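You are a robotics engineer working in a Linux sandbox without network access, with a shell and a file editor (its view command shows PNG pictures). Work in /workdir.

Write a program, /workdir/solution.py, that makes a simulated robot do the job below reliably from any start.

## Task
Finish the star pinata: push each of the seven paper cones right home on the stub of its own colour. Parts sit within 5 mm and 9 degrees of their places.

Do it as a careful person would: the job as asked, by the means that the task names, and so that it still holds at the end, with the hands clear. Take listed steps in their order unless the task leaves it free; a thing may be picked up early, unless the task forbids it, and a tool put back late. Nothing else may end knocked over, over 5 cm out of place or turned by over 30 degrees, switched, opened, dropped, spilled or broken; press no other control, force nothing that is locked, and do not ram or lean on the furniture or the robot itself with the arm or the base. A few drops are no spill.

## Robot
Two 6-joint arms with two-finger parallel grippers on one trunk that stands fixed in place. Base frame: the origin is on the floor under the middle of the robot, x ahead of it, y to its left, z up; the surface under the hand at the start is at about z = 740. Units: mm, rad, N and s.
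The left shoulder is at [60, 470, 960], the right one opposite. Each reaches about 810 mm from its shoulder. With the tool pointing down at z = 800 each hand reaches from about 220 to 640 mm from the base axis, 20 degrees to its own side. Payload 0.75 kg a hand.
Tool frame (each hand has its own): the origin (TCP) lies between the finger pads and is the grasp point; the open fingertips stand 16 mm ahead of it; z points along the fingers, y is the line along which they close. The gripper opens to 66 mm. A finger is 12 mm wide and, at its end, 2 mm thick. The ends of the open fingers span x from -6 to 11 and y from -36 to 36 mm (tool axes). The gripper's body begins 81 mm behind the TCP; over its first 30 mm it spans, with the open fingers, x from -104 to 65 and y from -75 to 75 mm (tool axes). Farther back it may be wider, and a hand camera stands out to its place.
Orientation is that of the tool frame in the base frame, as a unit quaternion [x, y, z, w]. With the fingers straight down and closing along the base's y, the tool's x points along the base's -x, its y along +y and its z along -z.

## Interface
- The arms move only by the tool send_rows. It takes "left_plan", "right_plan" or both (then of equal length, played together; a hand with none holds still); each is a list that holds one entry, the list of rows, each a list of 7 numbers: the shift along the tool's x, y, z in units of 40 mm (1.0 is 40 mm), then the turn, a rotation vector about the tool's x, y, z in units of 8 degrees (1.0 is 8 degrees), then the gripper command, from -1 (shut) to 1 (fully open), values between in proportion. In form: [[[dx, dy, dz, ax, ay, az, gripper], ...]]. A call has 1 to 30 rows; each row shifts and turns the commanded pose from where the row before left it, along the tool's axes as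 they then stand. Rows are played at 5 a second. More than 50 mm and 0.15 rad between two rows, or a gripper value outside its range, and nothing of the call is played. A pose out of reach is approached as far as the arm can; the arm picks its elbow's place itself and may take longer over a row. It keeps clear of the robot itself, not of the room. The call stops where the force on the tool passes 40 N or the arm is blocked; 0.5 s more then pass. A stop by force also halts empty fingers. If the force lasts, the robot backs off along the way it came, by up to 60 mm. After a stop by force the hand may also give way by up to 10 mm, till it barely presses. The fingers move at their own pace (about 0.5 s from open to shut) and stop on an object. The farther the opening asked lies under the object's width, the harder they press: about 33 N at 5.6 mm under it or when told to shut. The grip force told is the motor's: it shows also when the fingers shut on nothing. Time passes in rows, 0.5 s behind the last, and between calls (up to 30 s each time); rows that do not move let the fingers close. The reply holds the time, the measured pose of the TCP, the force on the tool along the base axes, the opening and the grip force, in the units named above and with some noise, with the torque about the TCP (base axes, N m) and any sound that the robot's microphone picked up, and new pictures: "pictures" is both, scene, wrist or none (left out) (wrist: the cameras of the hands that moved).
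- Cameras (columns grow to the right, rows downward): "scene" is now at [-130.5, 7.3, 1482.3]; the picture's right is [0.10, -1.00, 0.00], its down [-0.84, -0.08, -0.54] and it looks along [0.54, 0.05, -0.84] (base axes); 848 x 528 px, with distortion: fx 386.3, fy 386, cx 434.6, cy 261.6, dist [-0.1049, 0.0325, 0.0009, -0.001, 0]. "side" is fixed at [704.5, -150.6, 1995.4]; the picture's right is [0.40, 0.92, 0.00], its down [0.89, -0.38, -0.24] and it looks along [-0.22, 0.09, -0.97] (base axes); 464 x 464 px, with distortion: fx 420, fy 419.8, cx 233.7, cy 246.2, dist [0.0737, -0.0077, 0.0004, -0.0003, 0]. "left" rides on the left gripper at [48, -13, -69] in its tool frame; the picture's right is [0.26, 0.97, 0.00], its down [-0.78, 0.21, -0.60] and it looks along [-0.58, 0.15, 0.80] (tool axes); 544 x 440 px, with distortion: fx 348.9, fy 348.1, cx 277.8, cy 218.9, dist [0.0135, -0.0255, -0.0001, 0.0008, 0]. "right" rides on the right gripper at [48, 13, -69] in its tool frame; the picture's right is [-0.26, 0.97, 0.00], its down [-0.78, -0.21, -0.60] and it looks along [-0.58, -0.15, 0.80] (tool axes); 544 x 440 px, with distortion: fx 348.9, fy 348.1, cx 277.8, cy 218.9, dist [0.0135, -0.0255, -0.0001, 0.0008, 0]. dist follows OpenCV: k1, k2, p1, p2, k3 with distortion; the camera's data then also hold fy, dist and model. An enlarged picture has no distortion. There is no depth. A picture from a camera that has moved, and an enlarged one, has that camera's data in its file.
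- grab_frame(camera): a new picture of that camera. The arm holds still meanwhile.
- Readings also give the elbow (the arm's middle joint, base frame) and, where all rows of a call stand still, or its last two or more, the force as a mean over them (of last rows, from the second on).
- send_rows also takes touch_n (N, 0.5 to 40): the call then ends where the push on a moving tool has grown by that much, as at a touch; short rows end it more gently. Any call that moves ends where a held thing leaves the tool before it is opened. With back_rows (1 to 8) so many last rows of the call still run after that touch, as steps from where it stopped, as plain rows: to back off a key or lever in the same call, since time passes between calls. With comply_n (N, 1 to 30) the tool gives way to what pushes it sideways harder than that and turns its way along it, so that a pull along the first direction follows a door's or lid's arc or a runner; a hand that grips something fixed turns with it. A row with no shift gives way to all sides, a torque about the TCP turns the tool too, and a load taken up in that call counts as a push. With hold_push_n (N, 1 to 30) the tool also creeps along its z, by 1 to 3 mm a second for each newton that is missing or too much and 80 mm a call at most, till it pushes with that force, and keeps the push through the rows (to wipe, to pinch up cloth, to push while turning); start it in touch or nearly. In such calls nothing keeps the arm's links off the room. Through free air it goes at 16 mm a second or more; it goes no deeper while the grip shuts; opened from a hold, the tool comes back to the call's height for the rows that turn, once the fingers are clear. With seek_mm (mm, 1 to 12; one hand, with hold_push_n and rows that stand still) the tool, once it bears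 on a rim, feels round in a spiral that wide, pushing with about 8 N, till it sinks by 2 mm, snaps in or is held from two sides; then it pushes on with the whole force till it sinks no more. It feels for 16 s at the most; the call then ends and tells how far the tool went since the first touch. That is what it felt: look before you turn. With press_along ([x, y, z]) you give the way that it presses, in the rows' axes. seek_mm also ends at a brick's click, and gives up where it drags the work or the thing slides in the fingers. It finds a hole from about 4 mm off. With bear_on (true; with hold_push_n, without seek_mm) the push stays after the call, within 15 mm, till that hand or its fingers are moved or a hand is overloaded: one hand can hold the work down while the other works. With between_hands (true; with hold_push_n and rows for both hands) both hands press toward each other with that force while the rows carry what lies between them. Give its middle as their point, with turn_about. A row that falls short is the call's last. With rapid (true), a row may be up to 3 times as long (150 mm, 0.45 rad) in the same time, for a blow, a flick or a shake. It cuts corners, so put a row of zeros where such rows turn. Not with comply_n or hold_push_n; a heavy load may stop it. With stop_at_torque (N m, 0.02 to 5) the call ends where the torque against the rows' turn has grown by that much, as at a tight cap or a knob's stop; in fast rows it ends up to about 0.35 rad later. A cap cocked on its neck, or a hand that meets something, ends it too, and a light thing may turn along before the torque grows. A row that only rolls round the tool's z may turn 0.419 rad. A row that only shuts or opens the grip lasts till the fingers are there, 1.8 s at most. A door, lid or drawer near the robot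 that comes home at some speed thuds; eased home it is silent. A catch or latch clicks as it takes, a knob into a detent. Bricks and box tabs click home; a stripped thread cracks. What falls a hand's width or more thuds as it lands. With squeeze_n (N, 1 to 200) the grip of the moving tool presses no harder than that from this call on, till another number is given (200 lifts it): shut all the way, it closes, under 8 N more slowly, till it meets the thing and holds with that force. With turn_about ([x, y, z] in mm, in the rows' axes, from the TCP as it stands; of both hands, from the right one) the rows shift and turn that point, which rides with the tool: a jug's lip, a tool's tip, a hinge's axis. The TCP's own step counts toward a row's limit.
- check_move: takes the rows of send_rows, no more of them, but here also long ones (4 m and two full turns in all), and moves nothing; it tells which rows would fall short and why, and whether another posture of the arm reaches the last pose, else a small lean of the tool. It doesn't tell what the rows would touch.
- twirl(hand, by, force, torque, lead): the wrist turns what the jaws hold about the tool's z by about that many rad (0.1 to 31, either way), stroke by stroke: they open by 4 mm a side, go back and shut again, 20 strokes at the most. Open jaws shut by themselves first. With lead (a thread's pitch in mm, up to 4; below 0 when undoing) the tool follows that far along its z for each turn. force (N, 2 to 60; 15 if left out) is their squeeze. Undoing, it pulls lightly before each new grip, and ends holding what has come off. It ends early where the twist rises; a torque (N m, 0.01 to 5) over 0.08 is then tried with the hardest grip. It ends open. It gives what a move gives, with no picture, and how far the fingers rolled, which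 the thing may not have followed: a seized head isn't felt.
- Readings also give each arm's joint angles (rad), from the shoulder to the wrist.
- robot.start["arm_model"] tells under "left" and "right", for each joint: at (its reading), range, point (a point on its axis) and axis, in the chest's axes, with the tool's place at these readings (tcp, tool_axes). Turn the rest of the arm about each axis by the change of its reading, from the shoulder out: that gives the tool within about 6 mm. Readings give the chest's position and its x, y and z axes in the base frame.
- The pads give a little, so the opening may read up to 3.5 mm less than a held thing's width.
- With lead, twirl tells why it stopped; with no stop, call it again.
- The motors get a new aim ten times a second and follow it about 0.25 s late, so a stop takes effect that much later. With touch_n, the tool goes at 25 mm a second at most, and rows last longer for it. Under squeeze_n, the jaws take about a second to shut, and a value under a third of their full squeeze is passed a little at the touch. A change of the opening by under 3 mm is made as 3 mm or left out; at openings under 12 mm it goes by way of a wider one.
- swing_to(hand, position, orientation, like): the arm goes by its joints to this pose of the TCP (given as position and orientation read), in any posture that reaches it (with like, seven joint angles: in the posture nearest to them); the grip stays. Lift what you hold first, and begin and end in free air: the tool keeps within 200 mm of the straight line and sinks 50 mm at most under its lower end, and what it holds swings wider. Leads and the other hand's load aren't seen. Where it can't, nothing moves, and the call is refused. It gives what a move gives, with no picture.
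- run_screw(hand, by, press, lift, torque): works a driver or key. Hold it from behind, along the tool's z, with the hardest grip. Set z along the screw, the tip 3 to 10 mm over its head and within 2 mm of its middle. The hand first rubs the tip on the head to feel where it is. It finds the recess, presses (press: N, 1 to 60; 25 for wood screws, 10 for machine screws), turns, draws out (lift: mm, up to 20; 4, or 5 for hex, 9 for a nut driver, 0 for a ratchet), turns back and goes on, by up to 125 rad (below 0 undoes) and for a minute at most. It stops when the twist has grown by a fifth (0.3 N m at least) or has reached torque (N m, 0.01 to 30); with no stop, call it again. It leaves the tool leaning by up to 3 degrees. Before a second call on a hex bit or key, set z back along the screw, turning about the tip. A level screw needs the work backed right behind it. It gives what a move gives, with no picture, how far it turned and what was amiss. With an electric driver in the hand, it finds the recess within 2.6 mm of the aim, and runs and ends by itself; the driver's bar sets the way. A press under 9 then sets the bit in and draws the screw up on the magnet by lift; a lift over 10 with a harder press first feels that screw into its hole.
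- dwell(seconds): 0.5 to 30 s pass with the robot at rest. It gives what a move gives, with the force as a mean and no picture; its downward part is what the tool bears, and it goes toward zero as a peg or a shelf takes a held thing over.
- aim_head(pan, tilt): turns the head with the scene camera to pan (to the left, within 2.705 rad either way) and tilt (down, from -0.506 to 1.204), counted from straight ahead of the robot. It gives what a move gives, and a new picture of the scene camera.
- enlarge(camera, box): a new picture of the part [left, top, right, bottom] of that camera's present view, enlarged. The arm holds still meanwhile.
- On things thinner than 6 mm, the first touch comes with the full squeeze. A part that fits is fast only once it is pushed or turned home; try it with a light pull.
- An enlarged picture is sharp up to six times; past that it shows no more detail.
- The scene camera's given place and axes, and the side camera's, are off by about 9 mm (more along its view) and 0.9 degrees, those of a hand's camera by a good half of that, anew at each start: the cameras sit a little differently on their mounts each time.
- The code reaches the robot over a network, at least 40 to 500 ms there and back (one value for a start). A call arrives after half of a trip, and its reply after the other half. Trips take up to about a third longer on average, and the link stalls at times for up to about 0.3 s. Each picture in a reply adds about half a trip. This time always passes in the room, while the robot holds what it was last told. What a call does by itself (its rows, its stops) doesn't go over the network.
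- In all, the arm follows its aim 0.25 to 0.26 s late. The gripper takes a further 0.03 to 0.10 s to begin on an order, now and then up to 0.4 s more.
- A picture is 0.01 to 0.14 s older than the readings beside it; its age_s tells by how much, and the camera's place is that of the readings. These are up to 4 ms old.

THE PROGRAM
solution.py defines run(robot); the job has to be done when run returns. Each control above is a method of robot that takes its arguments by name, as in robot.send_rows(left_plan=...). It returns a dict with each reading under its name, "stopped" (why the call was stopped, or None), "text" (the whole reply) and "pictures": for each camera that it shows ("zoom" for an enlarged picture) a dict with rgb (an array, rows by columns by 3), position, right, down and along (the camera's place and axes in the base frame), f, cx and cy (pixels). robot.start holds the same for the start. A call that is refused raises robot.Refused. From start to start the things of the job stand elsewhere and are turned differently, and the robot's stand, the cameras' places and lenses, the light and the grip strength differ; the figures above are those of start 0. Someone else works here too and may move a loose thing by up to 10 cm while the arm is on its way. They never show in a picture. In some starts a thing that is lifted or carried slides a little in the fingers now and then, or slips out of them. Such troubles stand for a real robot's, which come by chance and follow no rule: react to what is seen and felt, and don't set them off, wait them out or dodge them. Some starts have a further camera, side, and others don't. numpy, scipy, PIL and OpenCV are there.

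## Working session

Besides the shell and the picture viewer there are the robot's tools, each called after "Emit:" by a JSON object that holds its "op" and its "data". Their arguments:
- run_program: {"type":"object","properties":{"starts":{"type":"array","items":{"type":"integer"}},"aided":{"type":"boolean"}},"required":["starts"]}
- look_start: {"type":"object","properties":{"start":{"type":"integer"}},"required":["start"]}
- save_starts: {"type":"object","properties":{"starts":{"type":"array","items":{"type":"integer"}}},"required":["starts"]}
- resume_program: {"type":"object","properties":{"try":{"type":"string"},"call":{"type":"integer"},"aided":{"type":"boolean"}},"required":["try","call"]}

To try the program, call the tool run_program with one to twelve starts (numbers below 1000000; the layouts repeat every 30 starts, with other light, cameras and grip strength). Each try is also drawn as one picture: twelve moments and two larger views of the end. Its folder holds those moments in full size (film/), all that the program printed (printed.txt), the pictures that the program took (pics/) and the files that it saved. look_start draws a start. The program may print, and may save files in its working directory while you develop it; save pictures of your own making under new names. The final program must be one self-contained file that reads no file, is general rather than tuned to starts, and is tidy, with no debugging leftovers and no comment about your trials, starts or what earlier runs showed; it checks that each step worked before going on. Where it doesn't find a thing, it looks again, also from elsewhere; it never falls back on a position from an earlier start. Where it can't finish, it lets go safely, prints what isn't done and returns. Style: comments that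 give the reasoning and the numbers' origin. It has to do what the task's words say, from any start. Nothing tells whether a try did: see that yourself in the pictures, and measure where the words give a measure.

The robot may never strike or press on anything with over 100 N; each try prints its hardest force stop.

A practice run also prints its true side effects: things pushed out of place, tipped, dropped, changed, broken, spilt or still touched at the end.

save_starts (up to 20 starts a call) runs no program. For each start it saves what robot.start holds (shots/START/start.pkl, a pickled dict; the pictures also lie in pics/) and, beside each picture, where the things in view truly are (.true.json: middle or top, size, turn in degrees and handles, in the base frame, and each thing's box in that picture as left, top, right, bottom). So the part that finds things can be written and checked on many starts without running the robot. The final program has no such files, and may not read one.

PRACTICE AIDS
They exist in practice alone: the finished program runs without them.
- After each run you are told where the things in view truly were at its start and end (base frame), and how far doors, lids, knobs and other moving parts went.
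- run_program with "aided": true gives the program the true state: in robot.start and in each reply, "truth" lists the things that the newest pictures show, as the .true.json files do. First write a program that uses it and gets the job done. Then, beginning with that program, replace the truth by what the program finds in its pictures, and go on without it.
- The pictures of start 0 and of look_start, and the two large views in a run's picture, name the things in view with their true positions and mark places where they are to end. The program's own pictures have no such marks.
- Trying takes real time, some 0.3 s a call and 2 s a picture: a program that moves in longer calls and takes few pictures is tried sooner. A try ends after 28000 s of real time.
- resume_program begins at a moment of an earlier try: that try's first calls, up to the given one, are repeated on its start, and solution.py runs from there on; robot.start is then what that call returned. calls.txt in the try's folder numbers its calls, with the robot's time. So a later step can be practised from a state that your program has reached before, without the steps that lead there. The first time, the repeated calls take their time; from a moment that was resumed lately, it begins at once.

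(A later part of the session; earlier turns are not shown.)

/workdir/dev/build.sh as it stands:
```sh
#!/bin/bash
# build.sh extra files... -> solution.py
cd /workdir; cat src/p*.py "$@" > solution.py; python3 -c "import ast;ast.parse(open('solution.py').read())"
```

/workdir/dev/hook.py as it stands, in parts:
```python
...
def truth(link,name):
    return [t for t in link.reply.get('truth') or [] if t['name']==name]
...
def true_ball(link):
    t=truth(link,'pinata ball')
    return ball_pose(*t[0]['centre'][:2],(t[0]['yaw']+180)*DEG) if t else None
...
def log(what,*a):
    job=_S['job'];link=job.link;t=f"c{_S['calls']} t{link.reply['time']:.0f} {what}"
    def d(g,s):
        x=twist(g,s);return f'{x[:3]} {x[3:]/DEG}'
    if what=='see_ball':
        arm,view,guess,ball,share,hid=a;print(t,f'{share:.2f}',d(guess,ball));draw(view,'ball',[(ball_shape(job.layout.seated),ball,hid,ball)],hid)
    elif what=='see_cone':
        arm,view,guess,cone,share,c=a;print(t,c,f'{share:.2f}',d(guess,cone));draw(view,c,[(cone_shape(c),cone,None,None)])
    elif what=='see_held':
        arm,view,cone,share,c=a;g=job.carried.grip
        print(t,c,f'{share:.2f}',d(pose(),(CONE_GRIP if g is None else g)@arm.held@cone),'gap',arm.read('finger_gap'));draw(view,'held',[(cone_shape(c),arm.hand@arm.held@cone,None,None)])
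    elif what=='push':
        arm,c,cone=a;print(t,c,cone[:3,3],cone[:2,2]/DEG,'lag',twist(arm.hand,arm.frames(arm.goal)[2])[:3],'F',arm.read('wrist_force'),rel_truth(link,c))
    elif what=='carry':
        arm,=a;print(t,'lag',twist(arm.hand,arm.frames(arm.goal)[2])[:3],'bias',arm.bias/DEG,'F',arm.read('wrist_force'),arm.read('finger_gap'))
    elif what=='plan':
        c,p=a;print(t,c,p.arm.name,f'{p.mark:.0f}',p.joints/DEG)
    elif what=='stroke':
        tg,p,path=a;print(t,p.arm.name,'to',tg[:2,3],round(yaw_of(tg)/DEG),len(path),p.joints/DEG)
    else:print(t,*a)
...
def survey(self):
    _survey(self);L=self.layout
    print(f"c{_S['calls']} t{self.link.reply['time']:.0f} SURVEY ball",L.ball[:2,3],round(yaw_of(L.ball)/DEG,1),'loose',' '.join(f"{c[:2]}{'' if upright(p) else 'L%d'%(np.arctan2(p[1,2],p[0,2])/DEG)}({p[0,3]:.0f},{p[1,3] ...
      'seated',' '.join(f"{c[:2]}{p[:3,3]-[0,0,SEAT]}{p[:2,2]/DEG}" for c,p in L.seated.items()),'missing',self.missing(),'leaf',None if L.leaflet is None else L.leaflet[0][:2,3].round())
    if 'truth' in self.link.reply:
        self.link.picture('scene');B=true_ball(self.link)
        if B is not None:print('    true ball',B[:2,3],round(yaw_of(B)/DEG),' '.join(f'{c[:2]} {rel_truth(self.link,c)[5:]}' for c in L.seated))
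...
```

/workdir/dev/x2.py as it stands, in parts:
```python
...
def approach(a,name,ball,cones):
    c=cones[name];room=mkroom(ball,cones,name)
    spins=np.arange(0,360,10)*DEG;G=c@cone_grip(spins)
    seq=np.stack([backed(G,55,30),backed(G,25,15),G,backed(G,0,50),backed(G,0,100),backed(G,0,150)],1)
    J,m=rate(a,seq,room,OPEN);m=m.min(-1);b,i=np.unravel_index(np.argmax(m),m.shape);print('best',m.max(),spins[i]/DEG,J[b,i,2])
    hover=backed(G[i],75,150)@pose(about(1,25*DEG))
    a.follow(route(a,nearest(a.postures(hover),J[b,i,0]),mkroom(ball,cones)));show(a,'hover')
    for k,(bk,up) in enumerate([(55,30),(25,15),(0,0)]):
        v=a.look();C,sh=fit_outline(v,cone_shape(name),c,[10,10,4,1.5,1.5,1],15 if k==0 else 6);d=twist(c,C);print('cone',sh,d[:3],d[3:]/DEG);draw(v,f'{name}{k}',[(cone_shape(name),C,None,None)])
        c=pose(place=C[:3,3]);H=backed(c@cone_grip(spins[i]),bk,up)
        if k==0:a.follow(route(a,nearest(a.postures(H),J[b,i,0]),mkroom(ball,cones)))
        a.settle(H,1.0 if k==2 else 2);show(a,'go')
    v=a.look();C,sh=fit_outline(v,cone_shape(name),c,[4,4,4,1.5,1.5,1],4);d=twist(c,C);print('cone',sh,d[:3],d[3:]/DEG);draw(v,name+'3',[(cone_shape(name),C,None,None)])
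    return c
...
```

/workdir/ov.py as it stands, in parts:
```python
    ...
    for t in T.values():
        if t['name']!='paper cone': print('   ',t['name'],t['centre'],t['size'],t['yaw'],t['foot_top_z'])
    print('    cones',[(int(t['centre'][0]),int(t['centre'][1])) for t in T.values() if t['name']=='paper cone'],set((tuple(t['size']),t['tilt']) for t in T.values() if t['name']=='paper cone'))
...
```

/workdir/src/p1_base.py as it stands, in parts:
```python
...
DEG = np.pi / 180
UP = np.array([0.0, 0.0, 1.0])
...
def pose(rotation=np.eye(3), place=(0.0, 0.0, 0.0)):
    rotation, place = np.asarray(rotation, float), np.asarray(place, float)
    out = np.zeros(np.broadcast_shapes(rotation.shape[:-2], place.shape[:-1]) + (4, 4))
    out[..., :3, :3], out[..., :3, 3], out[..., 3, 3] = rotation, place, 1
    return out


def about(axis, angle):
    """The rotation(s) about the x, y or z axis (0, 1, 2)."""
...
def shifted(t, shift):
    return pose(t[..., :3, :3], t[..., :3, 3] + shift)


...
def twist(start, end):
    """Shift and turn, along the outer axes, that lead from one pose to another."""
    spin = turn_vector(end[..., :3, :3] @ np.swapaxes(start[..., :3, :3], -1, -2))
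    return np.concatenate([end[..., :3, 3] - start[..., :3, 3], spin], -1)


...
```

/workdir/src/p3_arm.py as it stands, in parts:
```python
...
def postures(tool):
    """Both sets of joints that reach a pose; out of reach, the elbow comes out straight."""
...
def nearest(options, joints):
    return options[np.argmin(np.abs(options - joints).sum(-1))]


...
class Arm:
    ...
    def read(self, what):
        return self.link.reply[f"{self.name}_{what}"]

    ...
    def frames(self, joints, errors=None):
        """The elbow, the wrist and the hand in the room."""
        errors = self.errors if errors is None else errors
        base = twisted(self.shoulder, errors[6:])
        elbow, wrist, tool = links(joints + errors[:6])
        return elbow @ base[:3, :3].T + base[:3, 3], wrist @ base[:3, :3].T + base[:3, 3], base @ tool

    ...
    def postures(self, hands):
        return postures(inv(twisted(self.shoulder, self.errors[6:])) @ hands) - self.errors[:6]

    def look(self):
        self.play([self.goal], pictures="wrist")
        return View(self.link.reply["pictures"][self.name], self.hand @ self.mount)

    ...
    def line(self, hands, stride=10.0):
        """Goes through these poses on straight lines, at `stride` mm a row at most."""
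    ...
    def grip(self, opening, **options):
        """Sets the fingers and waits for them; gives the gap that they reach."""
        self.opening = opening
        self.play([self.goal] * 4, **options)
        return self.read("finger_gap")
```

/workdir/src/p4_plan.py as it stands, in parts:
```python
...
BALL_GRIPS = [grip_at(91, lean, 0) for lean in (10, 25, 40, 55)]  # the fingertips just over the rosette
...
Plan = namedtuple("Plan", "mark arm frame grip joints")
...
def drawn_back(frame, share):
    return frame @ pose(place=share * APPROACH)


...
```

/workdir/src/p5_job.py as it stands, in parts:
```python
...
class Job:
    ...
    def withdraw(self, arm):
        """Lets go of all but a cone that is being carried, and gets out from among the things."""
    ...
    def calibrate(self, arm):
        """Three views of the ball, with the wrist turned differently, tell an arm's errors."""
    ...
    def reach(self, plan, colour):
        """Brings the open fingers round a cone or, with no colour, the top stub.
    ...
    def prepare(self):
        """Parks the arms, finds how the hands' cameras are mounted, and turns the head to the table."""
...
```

View /tmp/m.jpg

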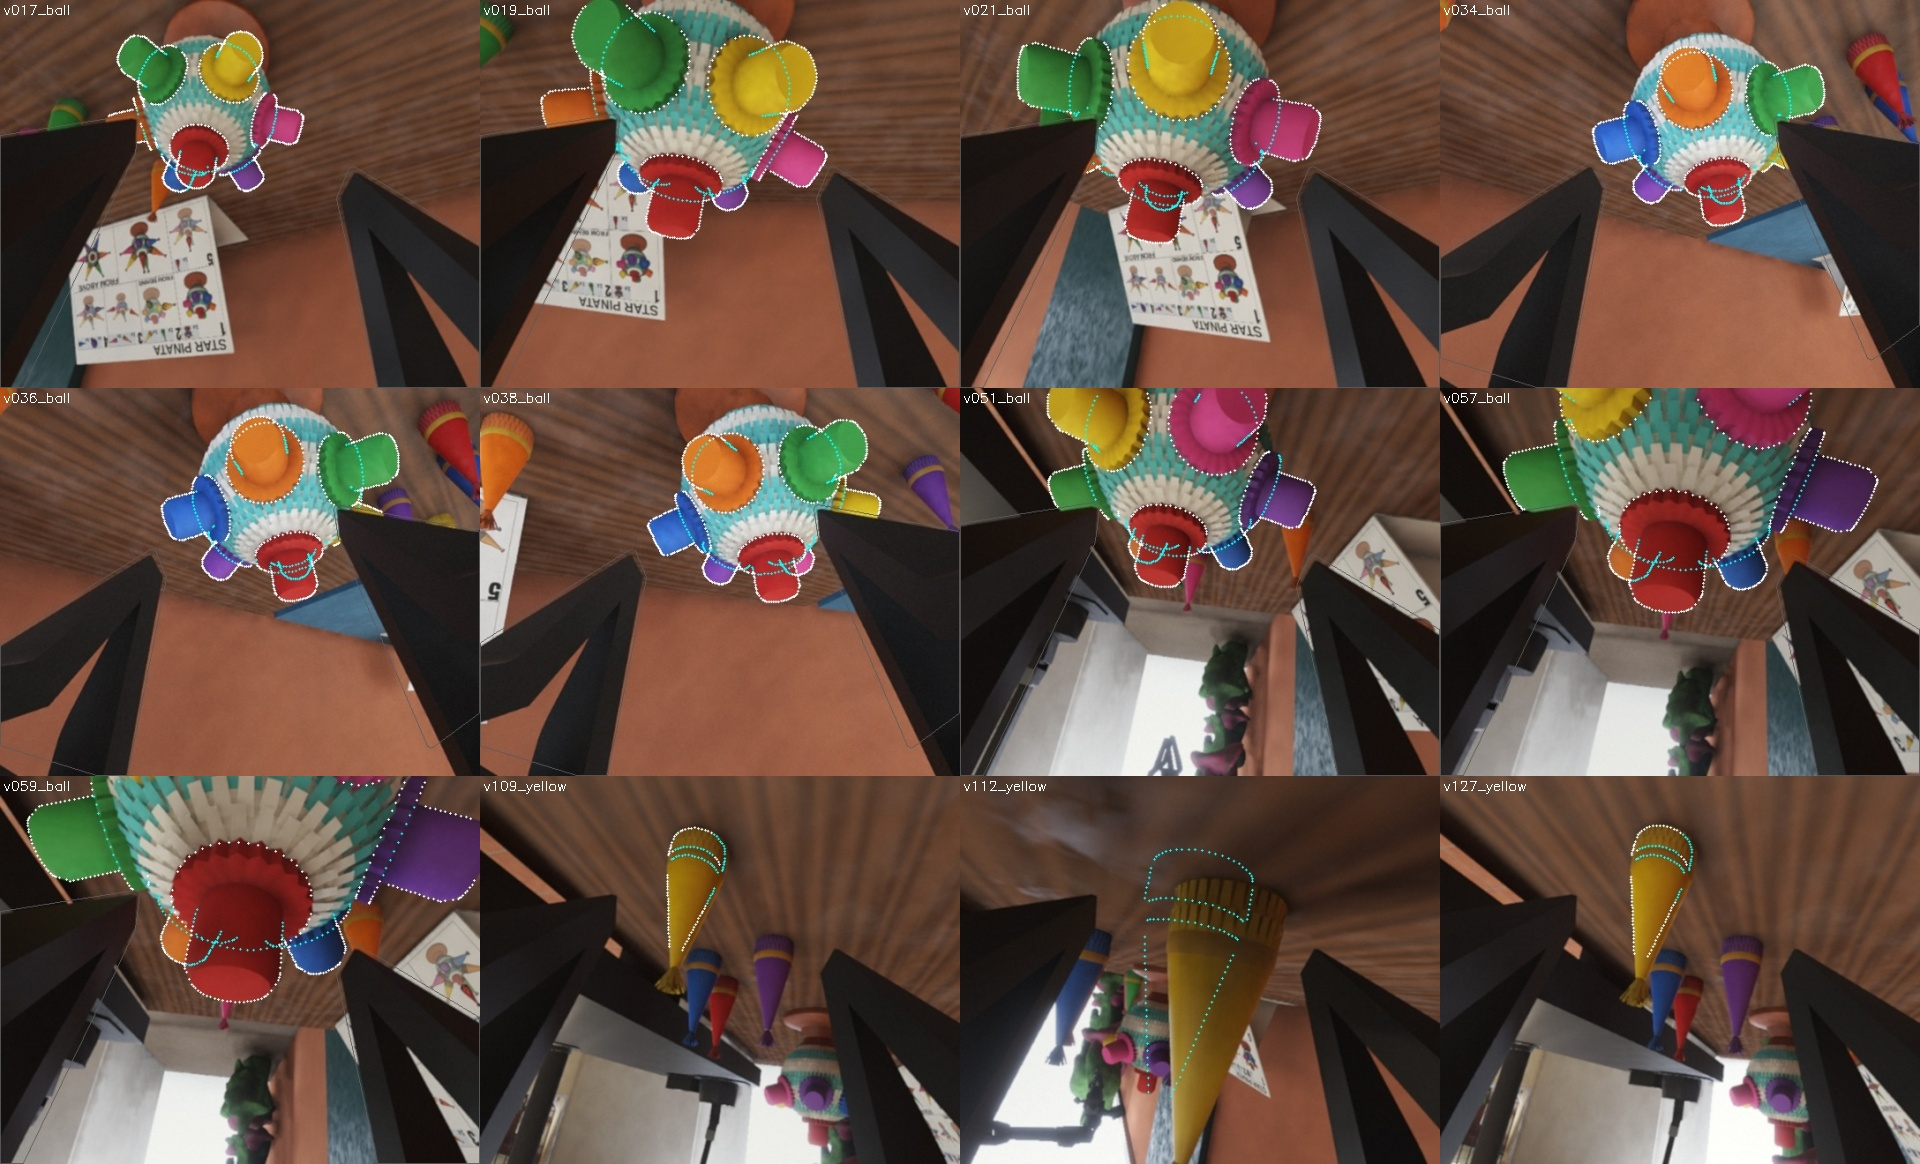

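```bash
cd /workdir && r=runs/014_start3; ls $r/pics | grep left.png | sed -n 8,14p; python3 - <<'E'
import cv2,numpy as np,glob
fs=sorted(glob.glob('/workdir/runs/014_start3/pics/*_left.png'))[8:10];print(fs)
out=[]
for f in fs:
    im=cv2.imread(f);hsv=cv2.cvtColor(im.astype(np.float32)/255,cv2.COLOR_BGR2HSV)
    h=cv2.applyColorMap(np.clip((hsv[...,0]-10)/50*255,0,255).astype(np.uint8),cv2.COLORMAP_JET)
    s=cv2.applyColorMap(np.clip(hsv[...,1]*255,0,255).astype(np.uint8),cv2.COLORMAP_JET)
    out.append(np.hstack([im,h,s]))
cv2.imwrite('/tmp/m.jpg',np.vstack(out))
for y in range(110,330,12):print(y,hsv[y,[230,260,290,320,340]].round(2).tolist())
E
```

```text
068_left.png
127_left.png
130_left.png
146_left.png
150_left.png
166_left.png
171_left.png
['/workdir/runs/014_start3/pics/127_left.png', '/workdir/runs/014_start3/pics/130_left.png']
110 [[17.139999389648438, 0.38999998569488525, 0.2800000011920929], [22.0, 0.47999998927116394, 0.23999999463558197], [22.860000610351562, 0.46000000834465027, 0.18000000715255737], [18.260000228881836, 0.49000000953674316, 0.18000000715255737], [19.350000381469727, 0.550000011920929, 0.2199999988079071]]
122 [[20.0, 0.4000000059604645, 0.33000001311302185], [36.470001220703125, 0.800000011920929, 0.25], [35.45000076293945, 0.7699999809265137, 0.2199999988079071], [30.770000457763672, 0.75, 0.20000000298023224], [20.8700008392334, 0.5600000023841858, 0.1599999964237213]]
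134 [[22.700000762939453, 0.4699999988079071, 0.3100000023841858], [37.2400016784668, 0.7599999904632568, 0.30000001192092896], [33.4900016784668, 0.6899999976158142, 0.23999999463558197], [30.0, 0.75, 0.2199999988079071], [28.1200008392334, 0.7400000095367432, 0.17000000178813934]]
146 [[20.0, 0.46000000834465027, 0.2800000011920929], [37.5, 0.8299999833106995, 0.23000000417232513], [34.470001220703125, 0.7200000286102295, 0.25], [30.0, 0.7699999809265137, 0.20000000298023224], [28.5, 0.75, 0.20999999344348907]]
158 [[20.0, 0.5099999904632568, 0.2800000011920929], [37.7400016784668, 0.7400000095367432, 0.33000001311302185], [37.36000061035156, 0.7699999809265137, 0.27000001072883606], [32.5, 0.7599999904632568, 0.25], [30.0, 0.7799999713897705, 0.1899999976158142]]
170 [[20.93000030517578, 0.5199999809265137, 0.3199999928474426], [38.33000183105469, 0.7599999904632568, 0.3700000047683716], [36.470001220703125, 0.7599999904632568, 0.25999999046325684], [34.79999923706055, 0.7799999713897705, 0.25], [29.139999389648438, 0.7799999713897705, 0.18000000715255737]]
182 [[21.510000228881836, 0.5299999713897705, 0.38999998569488525], [34.439998626708984, 0.75, 0.2800000011920929], [32.310001373291016, 0.7400000095367432, 0.20999999344348907], [32.61000061035156, 0.7699999809265137, 0.23999999463558197], [30.639999389648438, 0.7599999904632568, 0.23999999463558197]]
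194 [[21.950000762939453, 0.5099999904632568, 0.3199999928474426], [34.58000183105469, 0.7400000095367432, 0.3100000023841858], [33.90999984741211, 0.7200000286102295, 0.25], [29.139999389648438, 0.6700000166893005, 0.20000000298023224], [26.670000076293945, 0.7099999785423279, 0.20000000298023224]]
206 [[19.59000015258789, 0.5199999809265137, 0.3700000047683716], [39.290000915527344, 0.8600000143051147, 0.3799999952316284], [36.38999938964844, 0.7699999809265137, 0.3100000023841858], [30.770000457763672, 0.6600000262260437, 0.23000000417232513], [26.34000015258789, 0.75, 0.2199999988079071]]
218 [[15.649999618530273, 0.6600000262260437, 0.27000001072883606], [39.529998779296875, 0.8500000238418579, 0.38999998569488525], [37.27000045776367, 0.8100000023841858, 0.3199999928474426], [32.83000183105469, 0.7900000214576721, 0.25999999046325684], [29.43000030517578, 0.800000011920929, 0.25999999046325684]]
230 [[13.329999923706055, 0.5400000214576721, 0.46000000834465027], [40.45000076293945, 0.8299999833106995, 0.41999998688697815], [37.13999938964844, 0.7799999713897705, 0.3199999928474426], [33.68000030517578, 0.7900000214576721, 0.2800000011920929], [28.6200008392334, 0.8399999737739563, 0.30000001192092896]]
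242 [[15.0, 0.5099999904632568, 0.3700000047683716], [40.0, 0.8299999833106995, 0.4399999976158142], [36.0, 0.7900000214576721, 0.30000001192092896], [33.869998931884766, 0.8199999928474426, 0.30000001192092896], [27.950000762939453, 0.8600000143051147, 0.33000001311302185]]
254 [[10.90999984741211, 0.6700000166893005, 0.1899999976158142], [41.09000015258789, 0.7900000214576721, 0.46000000834465027], [37.939998626708984, 0.8199999928474426, 0.33000001311302185], [32.959999084472656, 0.8600000143051147, 0.33000001311302185], [25.5, 0.5099999904632568, 0.3100000023841858]]
266 [[60.0, 0.18000000715255737, 0.2199999988079071], [40.43000030517578, 0.7699999809265137, 0.4699999988079071], [36.66999816894531, 0.8299999833106995, 0.3400000035762787], [32.79999923706055, 0.8600000143051147, 0.3400000035762787], [23.229999542236328, 0.36000001430511475, 0.3400000035762787]]
278 [[90.0, 0.15000000596046448, 0.25999999046325684], [39.779998779296875, 0.7400000095367432, 0.49000000953674316], [37.29999923706055, 0.8199999928474426, 0.3499999940395355], [32.310001373291016, 0.8500000238418579, 0.36000001430511475], [22.940000534057617, 0.4000000059604645, 0.33000001311302185]]
290 [[30.90999984741211, 0.2800000011920929, 0.44999998807907104], [40.619998931884766, 0.7400000095367432, 0.5099999904632568], [37.400001525878906, 0.8399999737739563, 0.36000001430511475], [30.0, 0.8299999833106995, 0.3799999952316284], [25.0, 0.4399999976158142, 0.3199999928474426]]
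302 [[286.6700134277344, 0.38999998569488525, 0.18000000715255737], [41.68000030517578, 0.7200000286102295, 0.5199999809265137], [37.31999969482422, 0.8399999737739563, 0.3799999952316284], [14.779999732971191, 0.6100000143051147, 0.4399999976158142], [17.8700008392334, 0.5299999713897705, 0.3499999940395355]]
314 [[323.0799865722656, 0.3700000047683716, 0.14000000059604645], [41.630001068115234, 0.7200000286102295, 0.5299999713897705], [38.619998931884766, 0.8500000238418579, 0.4000000059604645], [30.0, 0.05999999865889549, 0.7300000190734863], [16.719999313354492, 0.5799999833106995, 0.41999998688697815]]
326 [[283.92999267578125, 0.47999998927116394, 0.46000000834465027], [42.18000030517578, 0.7300000190734863, 0.550000011920929], [38.29999923706055, 0.8500000238418579, 0.4399999976158142], [40.0, 0.05999999865889549, 0.7300000190734863], [24.440000534057617, 0.1599999964237213, 0.6399999856948853]]
```

View /tmp/m.jpg

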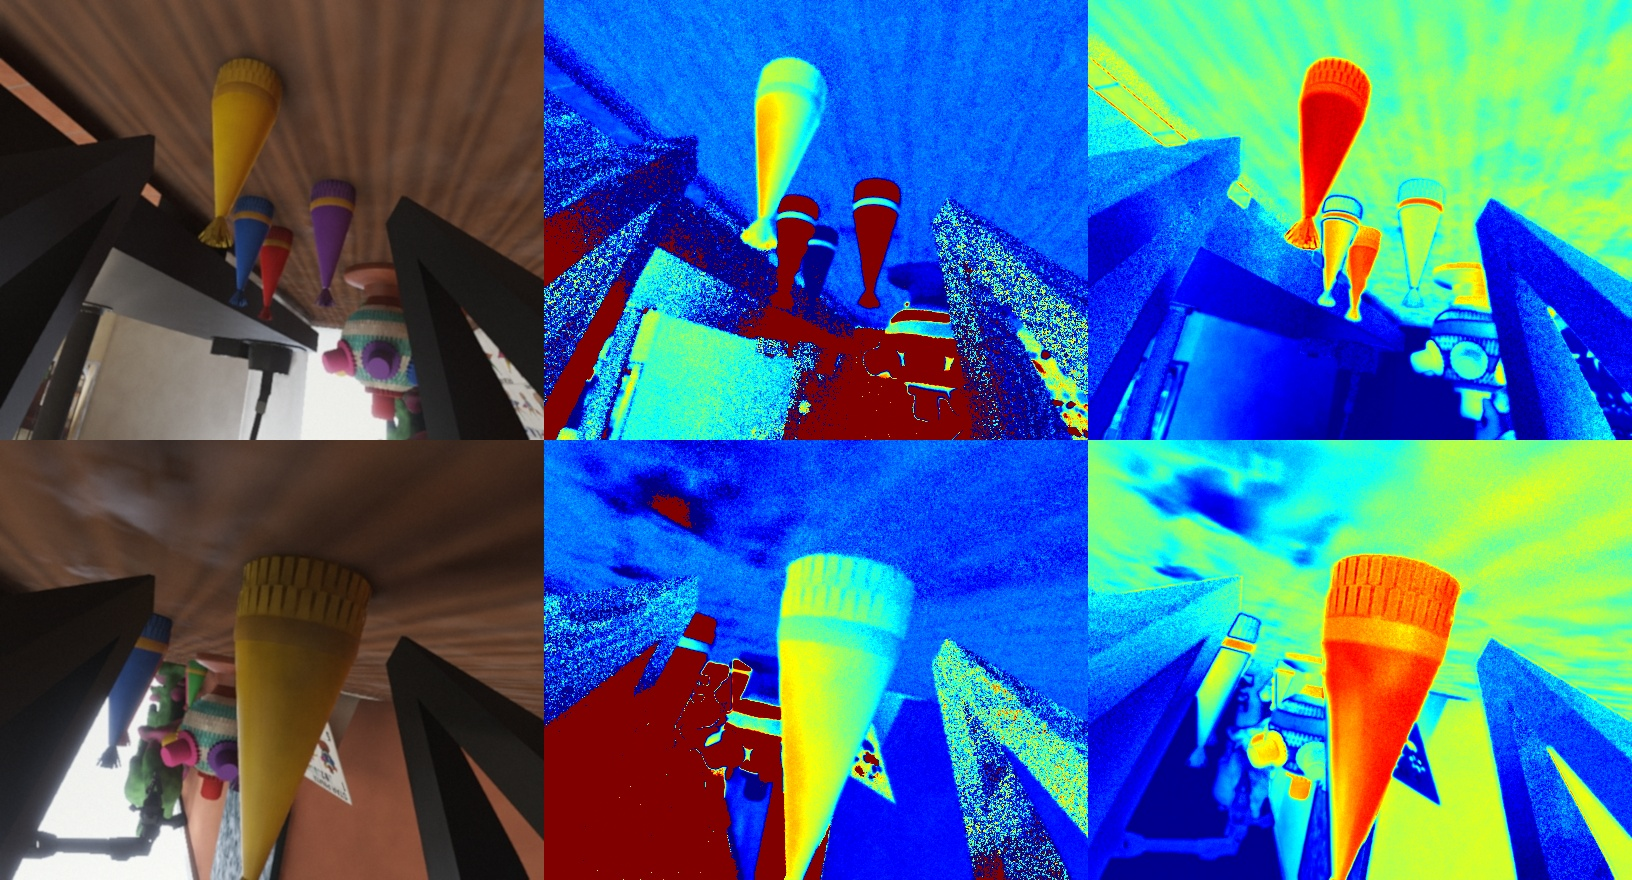

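```bash
cd /workdir && df -h . | tail -1 && du -sh runs
cat > dev/x4.py <<'E'
def run(robot):
    job=Job(robot);job.prepare();job.survey();a=job.arms[1];job.calibrate(a);link=job.link
    ball=job.layout.ball;az=np.arctan2(*(ball[:2,3]-a.shoulder[:2,3])[::-1])
    fr=pose(about(2,az),ball[:3,3]);g=BALL_GRIPS[1]
    J=nearest(a.postures(drawn_back(fr,1)@g),[0,0,1.5,0,1,0]);plan=Plan(0,a,fr,g,J)
    fr=job.reach(plan,None);print('gap',a.grip(0,squeeze_n=200))
    def rep(tag):
        a.look();t=truth(link,'pinata ball')[0]
        print(tag,'lag',twist(a.hand,a.frames(a.goal)[2])[:3],twist(a.hand,a.frames(a.goal)[2])[3:]/DEG,'F',a.read('wrist_force'),a.read('finger_gap'),t['centre'],t['yaw'],'tilt',t['tilt'],t['foot_top_z'])
    rep('start')
    for lift in (6,14):
        a.line([shifted(fr,lift*UP)@g],3);rep(f'lift{lift}')
        for name,d in (('out',fr[:3,0]),('side',-fr[:3,1])):
            for k in (30,60,90,60,30,0):
                a.line([shifted(fr,lift*UP+k*d)@g],6);rep(f'{name}{k}')
    for lift in (20,26,32,38,44,38,32,26,20,14,8,0):
        a.line([shifted(fr,lift*UP)@g],3);rep(f'lift{lift}')
    job.withdraw(a)
E
dev/build.sh dev/hook.py dev/x4.py
```

```text
/dev/vda        252G  2.0G   80G   3% /
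437M	runs
```

Emit:
{"op": "run_program", "data": {"starts": [3], "aided": true}}

```text
start 3: the program ran to its end; ended at 149 s after 111 calls; force stops 0; side effects: none; picture: runs/015_start3/film.png
truly, at the start (base frame, mm): pinata ball middle [407.0, 12.0, 849.0], turned 63.0 degrees; paper cone middle [376.0, -346.0, 801.0], turned -88.0 degrees; paper cone middle [330.0, 452.0, 801.0], turned 9.0 degrees; paper cone middle [371.0, -235.0, 801.0], turned 174.0 degrees; paper cone middle [540.0, -192.0, 801.0], turned -136.0 degrees; paper cone middle [267.0, 273.0, 801.0], turned -39.0 degrees; paper cone middle [366.0, 301.0, 801.0], turned -163.0 degrees; paper cone middle [269.0, 190.0, 801.0], turned -144.0 degrees
truly, at the end (base frame, mm): pinata ball middle [405.0, 9.0, 849.0], turned 67.0 degrees; paper cone middle [376.0, -346.0, 801.0], turned -88.0 degrees; paper cone middle [330.0, 452.0, 801.0], turned 9.0 degrees; paper cone middle [371.0, -235.0, 801.0], turned 174.0 degrees; paper cone middle [540.0, -192.0, 801.0], turned -136.0 degrees; paper cone middle [267.0, 273.0, 801.0], turned -39.0 degrees; paper cone middle [366.0, 301.0, 801.0], turned -163.0 degrees; paper cone middle [269.0, 190.0, 801.0], turned -144.0 degrees; steamer lid middle [395.0, 825.0, 766.0], turned -90.0 degrees
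ilt 0 [740.0, 959.0]
out60 lag [-0.1 -1.5 11.5] [ 0.8 -0.8 -0.3] F [10.0, 13.8, -0.8] 32.2 [443.0, 63.0, 851.0] 67.0 tilt 2 [739.0, 964.0]
out30 lag [-0.6 -0.2  4.8] [ 0.4 -0.4  0. ] F [8.6, 12.9, 0.2] 32.2 [434.0, 48.0, 859.0] 67.0 tilt 10 [733.0, 986.0]
out0 lag [-1.6 -1.4  2. ] [ 0.1 -0.3 -0. ] F [7.6, 11.3, 0.8] 32.2 [424.0, 35.0, 865.0] 67.0 tilt 17 [726.0, 1003.0]
side30 lag [ 16.5 -10.8   1.9] [-0.7 -1.9 -0.3] F [-4.9, -1.8, -5.6] 32.2 [428.0, 30.0, 865.0] 66.0 tilt 18 [729.0, 1001.0]
side60 lag [ 13.4 -10.4   3. ] [-1.1 -1.7  0.5] F [-6.1, -3.0, -4.7] 32.2 [450.0, 7.0, 862.0] 63.0 tilt 13 [730.0, 994.0]
side90 lag [12.8 -9.   5.6] [-0.5 -1.8 -0.2] F [-7.1, -3.2, -5.5] 32.2 [470.0, -18.0, 858.0] 63.0 tilt 8 [733.0, 984.0]
side60 lag [-2.6  1.7  6. ] [ 0.6  0.1 -0.7] F [7.0, 7.4, -3.6] 32.2 [465.0, -15.0, 857.0] 64.0 tilt 7 [735.0, 979.0]
side30 lag [-5.8  5.9  9.8] [ 1.2  0.1 -0. ] F [7.8, 6.7, -5.3] 32.2 [442.0, -9.0, 853.0] 66.0 tilt 3 [736.0, 970.0]
side0 lag [-8.8  9.7 12.5] [ 1.4 -0.8  1.3] F [6.9, 5.8, -6.2] 32.2 [417.0, 1.0, 850.0] 65.0 tilt 1 [740.0, 961.0]
lift20 lag [ 2.9  4.9 18.5] [ 2.  -1.3  0.4] F [-0.3, -0.6, -15.0] 32.2 [405.0, 6.0, 850.0] 66.0 tilt 0 [740.0, 961.0]
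lift26 lag [ 3.5  4.9 21. ] [ 2.3 -1.5  0.4] F [-2.1, -3.6, -15.8] 32.2 [404.0, 6.0, 854.0] 66.0 tilt 1 [743.0, 965.0]
lift32 lag [ 2.7  4.4 20.1] [ 2.1 -1.5  0.4] F [-0.4, -1.0, -14.3] 32.2 [405.0, 7.0, 861.0] 66.0 tilt 0 [750.0, 971.0]
lift38 lag [ 2.9  4.1 19.7] [ 2.3 -1.5  0.3] F [-2.4, -3.4, -15.0] 32.2 [405.0, 7.0, 867.0] 66.0 tilt 1 [757.0, 978.0]
lift44 lag [ 2.7  3.7 20.2] [ 2.3 -1.5  0.3] F [-2.6, -4.6, -15.4] 32.2 [405.0, 7.0, 873.0] 66.0 tilt 1 [762.0, 983.0]
lift38 lag [ 2.5  3.3 19.2] [ 1.9 -1.3  0.2] F [3.0, 5.3, -11.2] 32.2 [406.0, 8.0, 868.0] 66.0 tilt 0 [757.0, 978.0]
lift32 lag [ 2.5  2.9 16.4] [ 1.8 -1.4  0.4] F [1.8, 2.7, -10.9] 32.2 [406.0, 8.0, 864.0] 66.0 tilt 0 [754.0, 974.0]
lift26 lag [ 3.2  3.7 18. ] [ 2.  -1.3 -0.1] F [-0.4, -0.9, -11.6] 32.2 [405.0, 8.0, 857.0] 66.0 tilt 0 [747.0, 967.0]
lift20 lag [ 3.6  2.7 16.9] [ 1.7 -1.5 -0.1] F [-0.1, -0.4, -10.4] 32.2 [404.0, 9.0, 852.0] 66.0 tilt 0 [742.0, 962.0]
lift14 lag [ 2.4  2.  13. ] [ 1.4 -1.2  0. ] F [0.8, 0.3, -0.9] 32.2 [405.0, 9.0, 850.0] 67.0 tilt 0 [740.0, 960.0]
lift8 lag [1.4 0.8 6.4] [ 0.7 -0.9 -0. ] F [0.4, 1.5, 3.8] 32.2 [406.0, 10.0, 850.0] 67.0 tilt 1 [739.0, 961.0]
lift0 lag [ 1.  -0.3 -1.7] [-0.2 -0.3 -0. ] F [0.4, -0.3, 9.0] 32.2 [406.0, 11.0, 851.0] 67.0 tilt 1 [739.0, 962.0]
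```

```bash
cd /workdir && grep -E "^(start|lift|out|side|gap)" runs/015_start3/printed.txt | head -20
```

```text
gap 32.2
start lag [ 0.9  0.  -0.6] [ 0.2 -0.1  0. ] F [-6.9, -7.5, 0.1] 32.2 [407.0, 12.0, 849.0] 63.0 tilt 0 [740.0, 959.0]
lift6 lag [2.  0.7 5.3] [ 0.6 -0.5 -0.6] F [-0.8, 2.1, -5.4] 32.2 [406.0, 12.0, 850.0] 64.0 tilt 0 [740.0, 959.0]
out30 lag [ 1.1  1.1 -1.6] [-0.1 -0.3 -0.2] F [-8.3, -10.2, 0.9] 32.2 [417.0, 25.0, 858.0] 66.0 tilt 8 [734.0, 982.0]
out60 lag [ 0.6  0.9 -5. ] [-0.5 -0.1 -0.1] F [-8.0, -11.0, 0.9] 32.2 [428.0, 39.0, 864.0] 67.0 tilt 16 [727.0, 1001.0]
out90 lag [ -0.8  -1.2 -11.5] [-1.4  0.6 -0.1] F [-2.3, -3.0, 5.7] 32.2 [431.0, 44.0, 866.0] 67.0 tilt 19 [725.0, 1006.0]
out60 lag [-0.7 -0.9 -4.9] [-0.7  0.3 -0.2] F [6.0, 7.8, 5.2] 32.2 [428.0, 40.0, 864.0] 67.0 tilt 17 [727.0, 1002.0]
out30 lag [ 0.2  0.  -1.6] [ 0.   0.  -0.4] F [4.0, 6.8, 2.5] 32.2 [418.0, 25.0, 858.0] 66.0 tilt 8 [733.0, 983.0]
out0 lag [-1.   0.3  5.9] [ 0.4 -0.3 -0.3] F [7.1, 10.6, -0.9] 32.2 [409.0, 11.0, 849.0] 66.0 tilt 0 [740.0, 959.0]
side30 lag [ 6.5 -1.9  5.3] [ 0.6 -1.  -0.9] F [-6.6, -6.2, -9.6] 32.2 [425.0, -4.0, 850.0] 67.0 tilt 1 [740.0, 961.0]
side60 lag [11.3 -7.8  5.1] [ 0.1 -0.9 -1.3] F [-8.0, -5.2, -5.5] 32.2 [444.0, -15.0, 850.0] 67.0 tilt 1 [740.0, 961.0]
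side90 lag [13.1 -9.1  4.7] [ 0.  -1.3 -1.4] F [-8.6, -5.1, -5.6] 32.2 [467.0, -30.0, 851.0] 68.0 tilt 1 [739.0, 962.0]
side60 lag [-7.5  5.6  5.7] [ 0.7 -0.4  0.2] F [9.3, 6.2, -1.4] 32.2 [464.0, -29.0, 849.0] 66.0 tilt 0 [740.0, 959.0]
side30 lag [-18.3  14.1   4.8] [1.  0.3 1.7] F [8.6, 3.8, -2.4] 32.2 [451.0, -21.0, 850.0] 65.0 tilt 1 [740.0, 961.0]
side0 lag [-22.5  15.1   4.7] [0.9 0.2 2.1] F [9.3, 4.5, -0.5] 32.2 [431.0, -5.0, 850.0] 64.0 tilt 1 [739.0, 961.0]
lift14 lag [ 4.6  0.7 13.3] [ 1.6 -1.1 -0.1] F [-1.2, -1.2, -13.5] 32.2 [403.0, 10.0, 850.0] 66.0 tilt 0 [740.0, 960.0]
out30 lag [ 3.1  2.5 13.2] [ 1.4 -1.3 -0.1] F [-7.9, -11.4, -10.2] 32.2 [421.0, 33.0, 850.0] 67.0 tilt 0 [740.0, 960.0]
out60 lag [ 1.5  1.  13.1] [ 1.3 -1.2 -0.2] F [-8.3, -12.2, -9.4] 32.2 [440.0, 58.0, 850.0] 67.0 tilt 0 [740.0, 960.0]
out90 lag [ 0.2 -1.6  6.3] [ 0.  -0.3 -0.2] F [0.9, 2.4, 0.6] 32.2 [445.0, 66.0, 849.0] 67.0 tilt 0 [740.0, 959.0]
out60 lag [-0.1 -1.5 11.5] [ 0.8 -0.8 -0.3] F [10.0, 13.8, -0.8] 32.2 [443.0, 63.0, 851.0] 67.0 tilt 2 [739.0, 964.0]
```

```bash
cd /workdir && wc -l src/*.py dev/*.py && ls
```

```text
   168 src/p1_base.py
   397 src/p2_see.py
   245 src/p3_arm.py
   418 src/p4_plan.py
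   468 src/p5_job.py
    15 dev/an3.py
    19 dev/an4.py
    34 dev/an5.py
    13 dev/cal1.py
    16 dev/cal2.py
    26 dev/cal3.py
    25 dev/col.py
    33 dev/e1.py
    33 dev/e2.py
    31 dev/e3.py
    42 dev/fing.py
    69 dev/hook.py
    87 dev/lib0.py
    14 dev/mont.py
   125 dev/per0.py
    13 dev/plat.py
    42 dev/t_plan.py
    24 dev/t_plan2.py
    17 dev/t_see.py
    41 dev/x1.py
    76 dev/x2.py
    34 dev/x3.py
    18 dev/x4.py
  2543 total
dev
ov.py
pics
runs
shots
solution.py
src
start0
```

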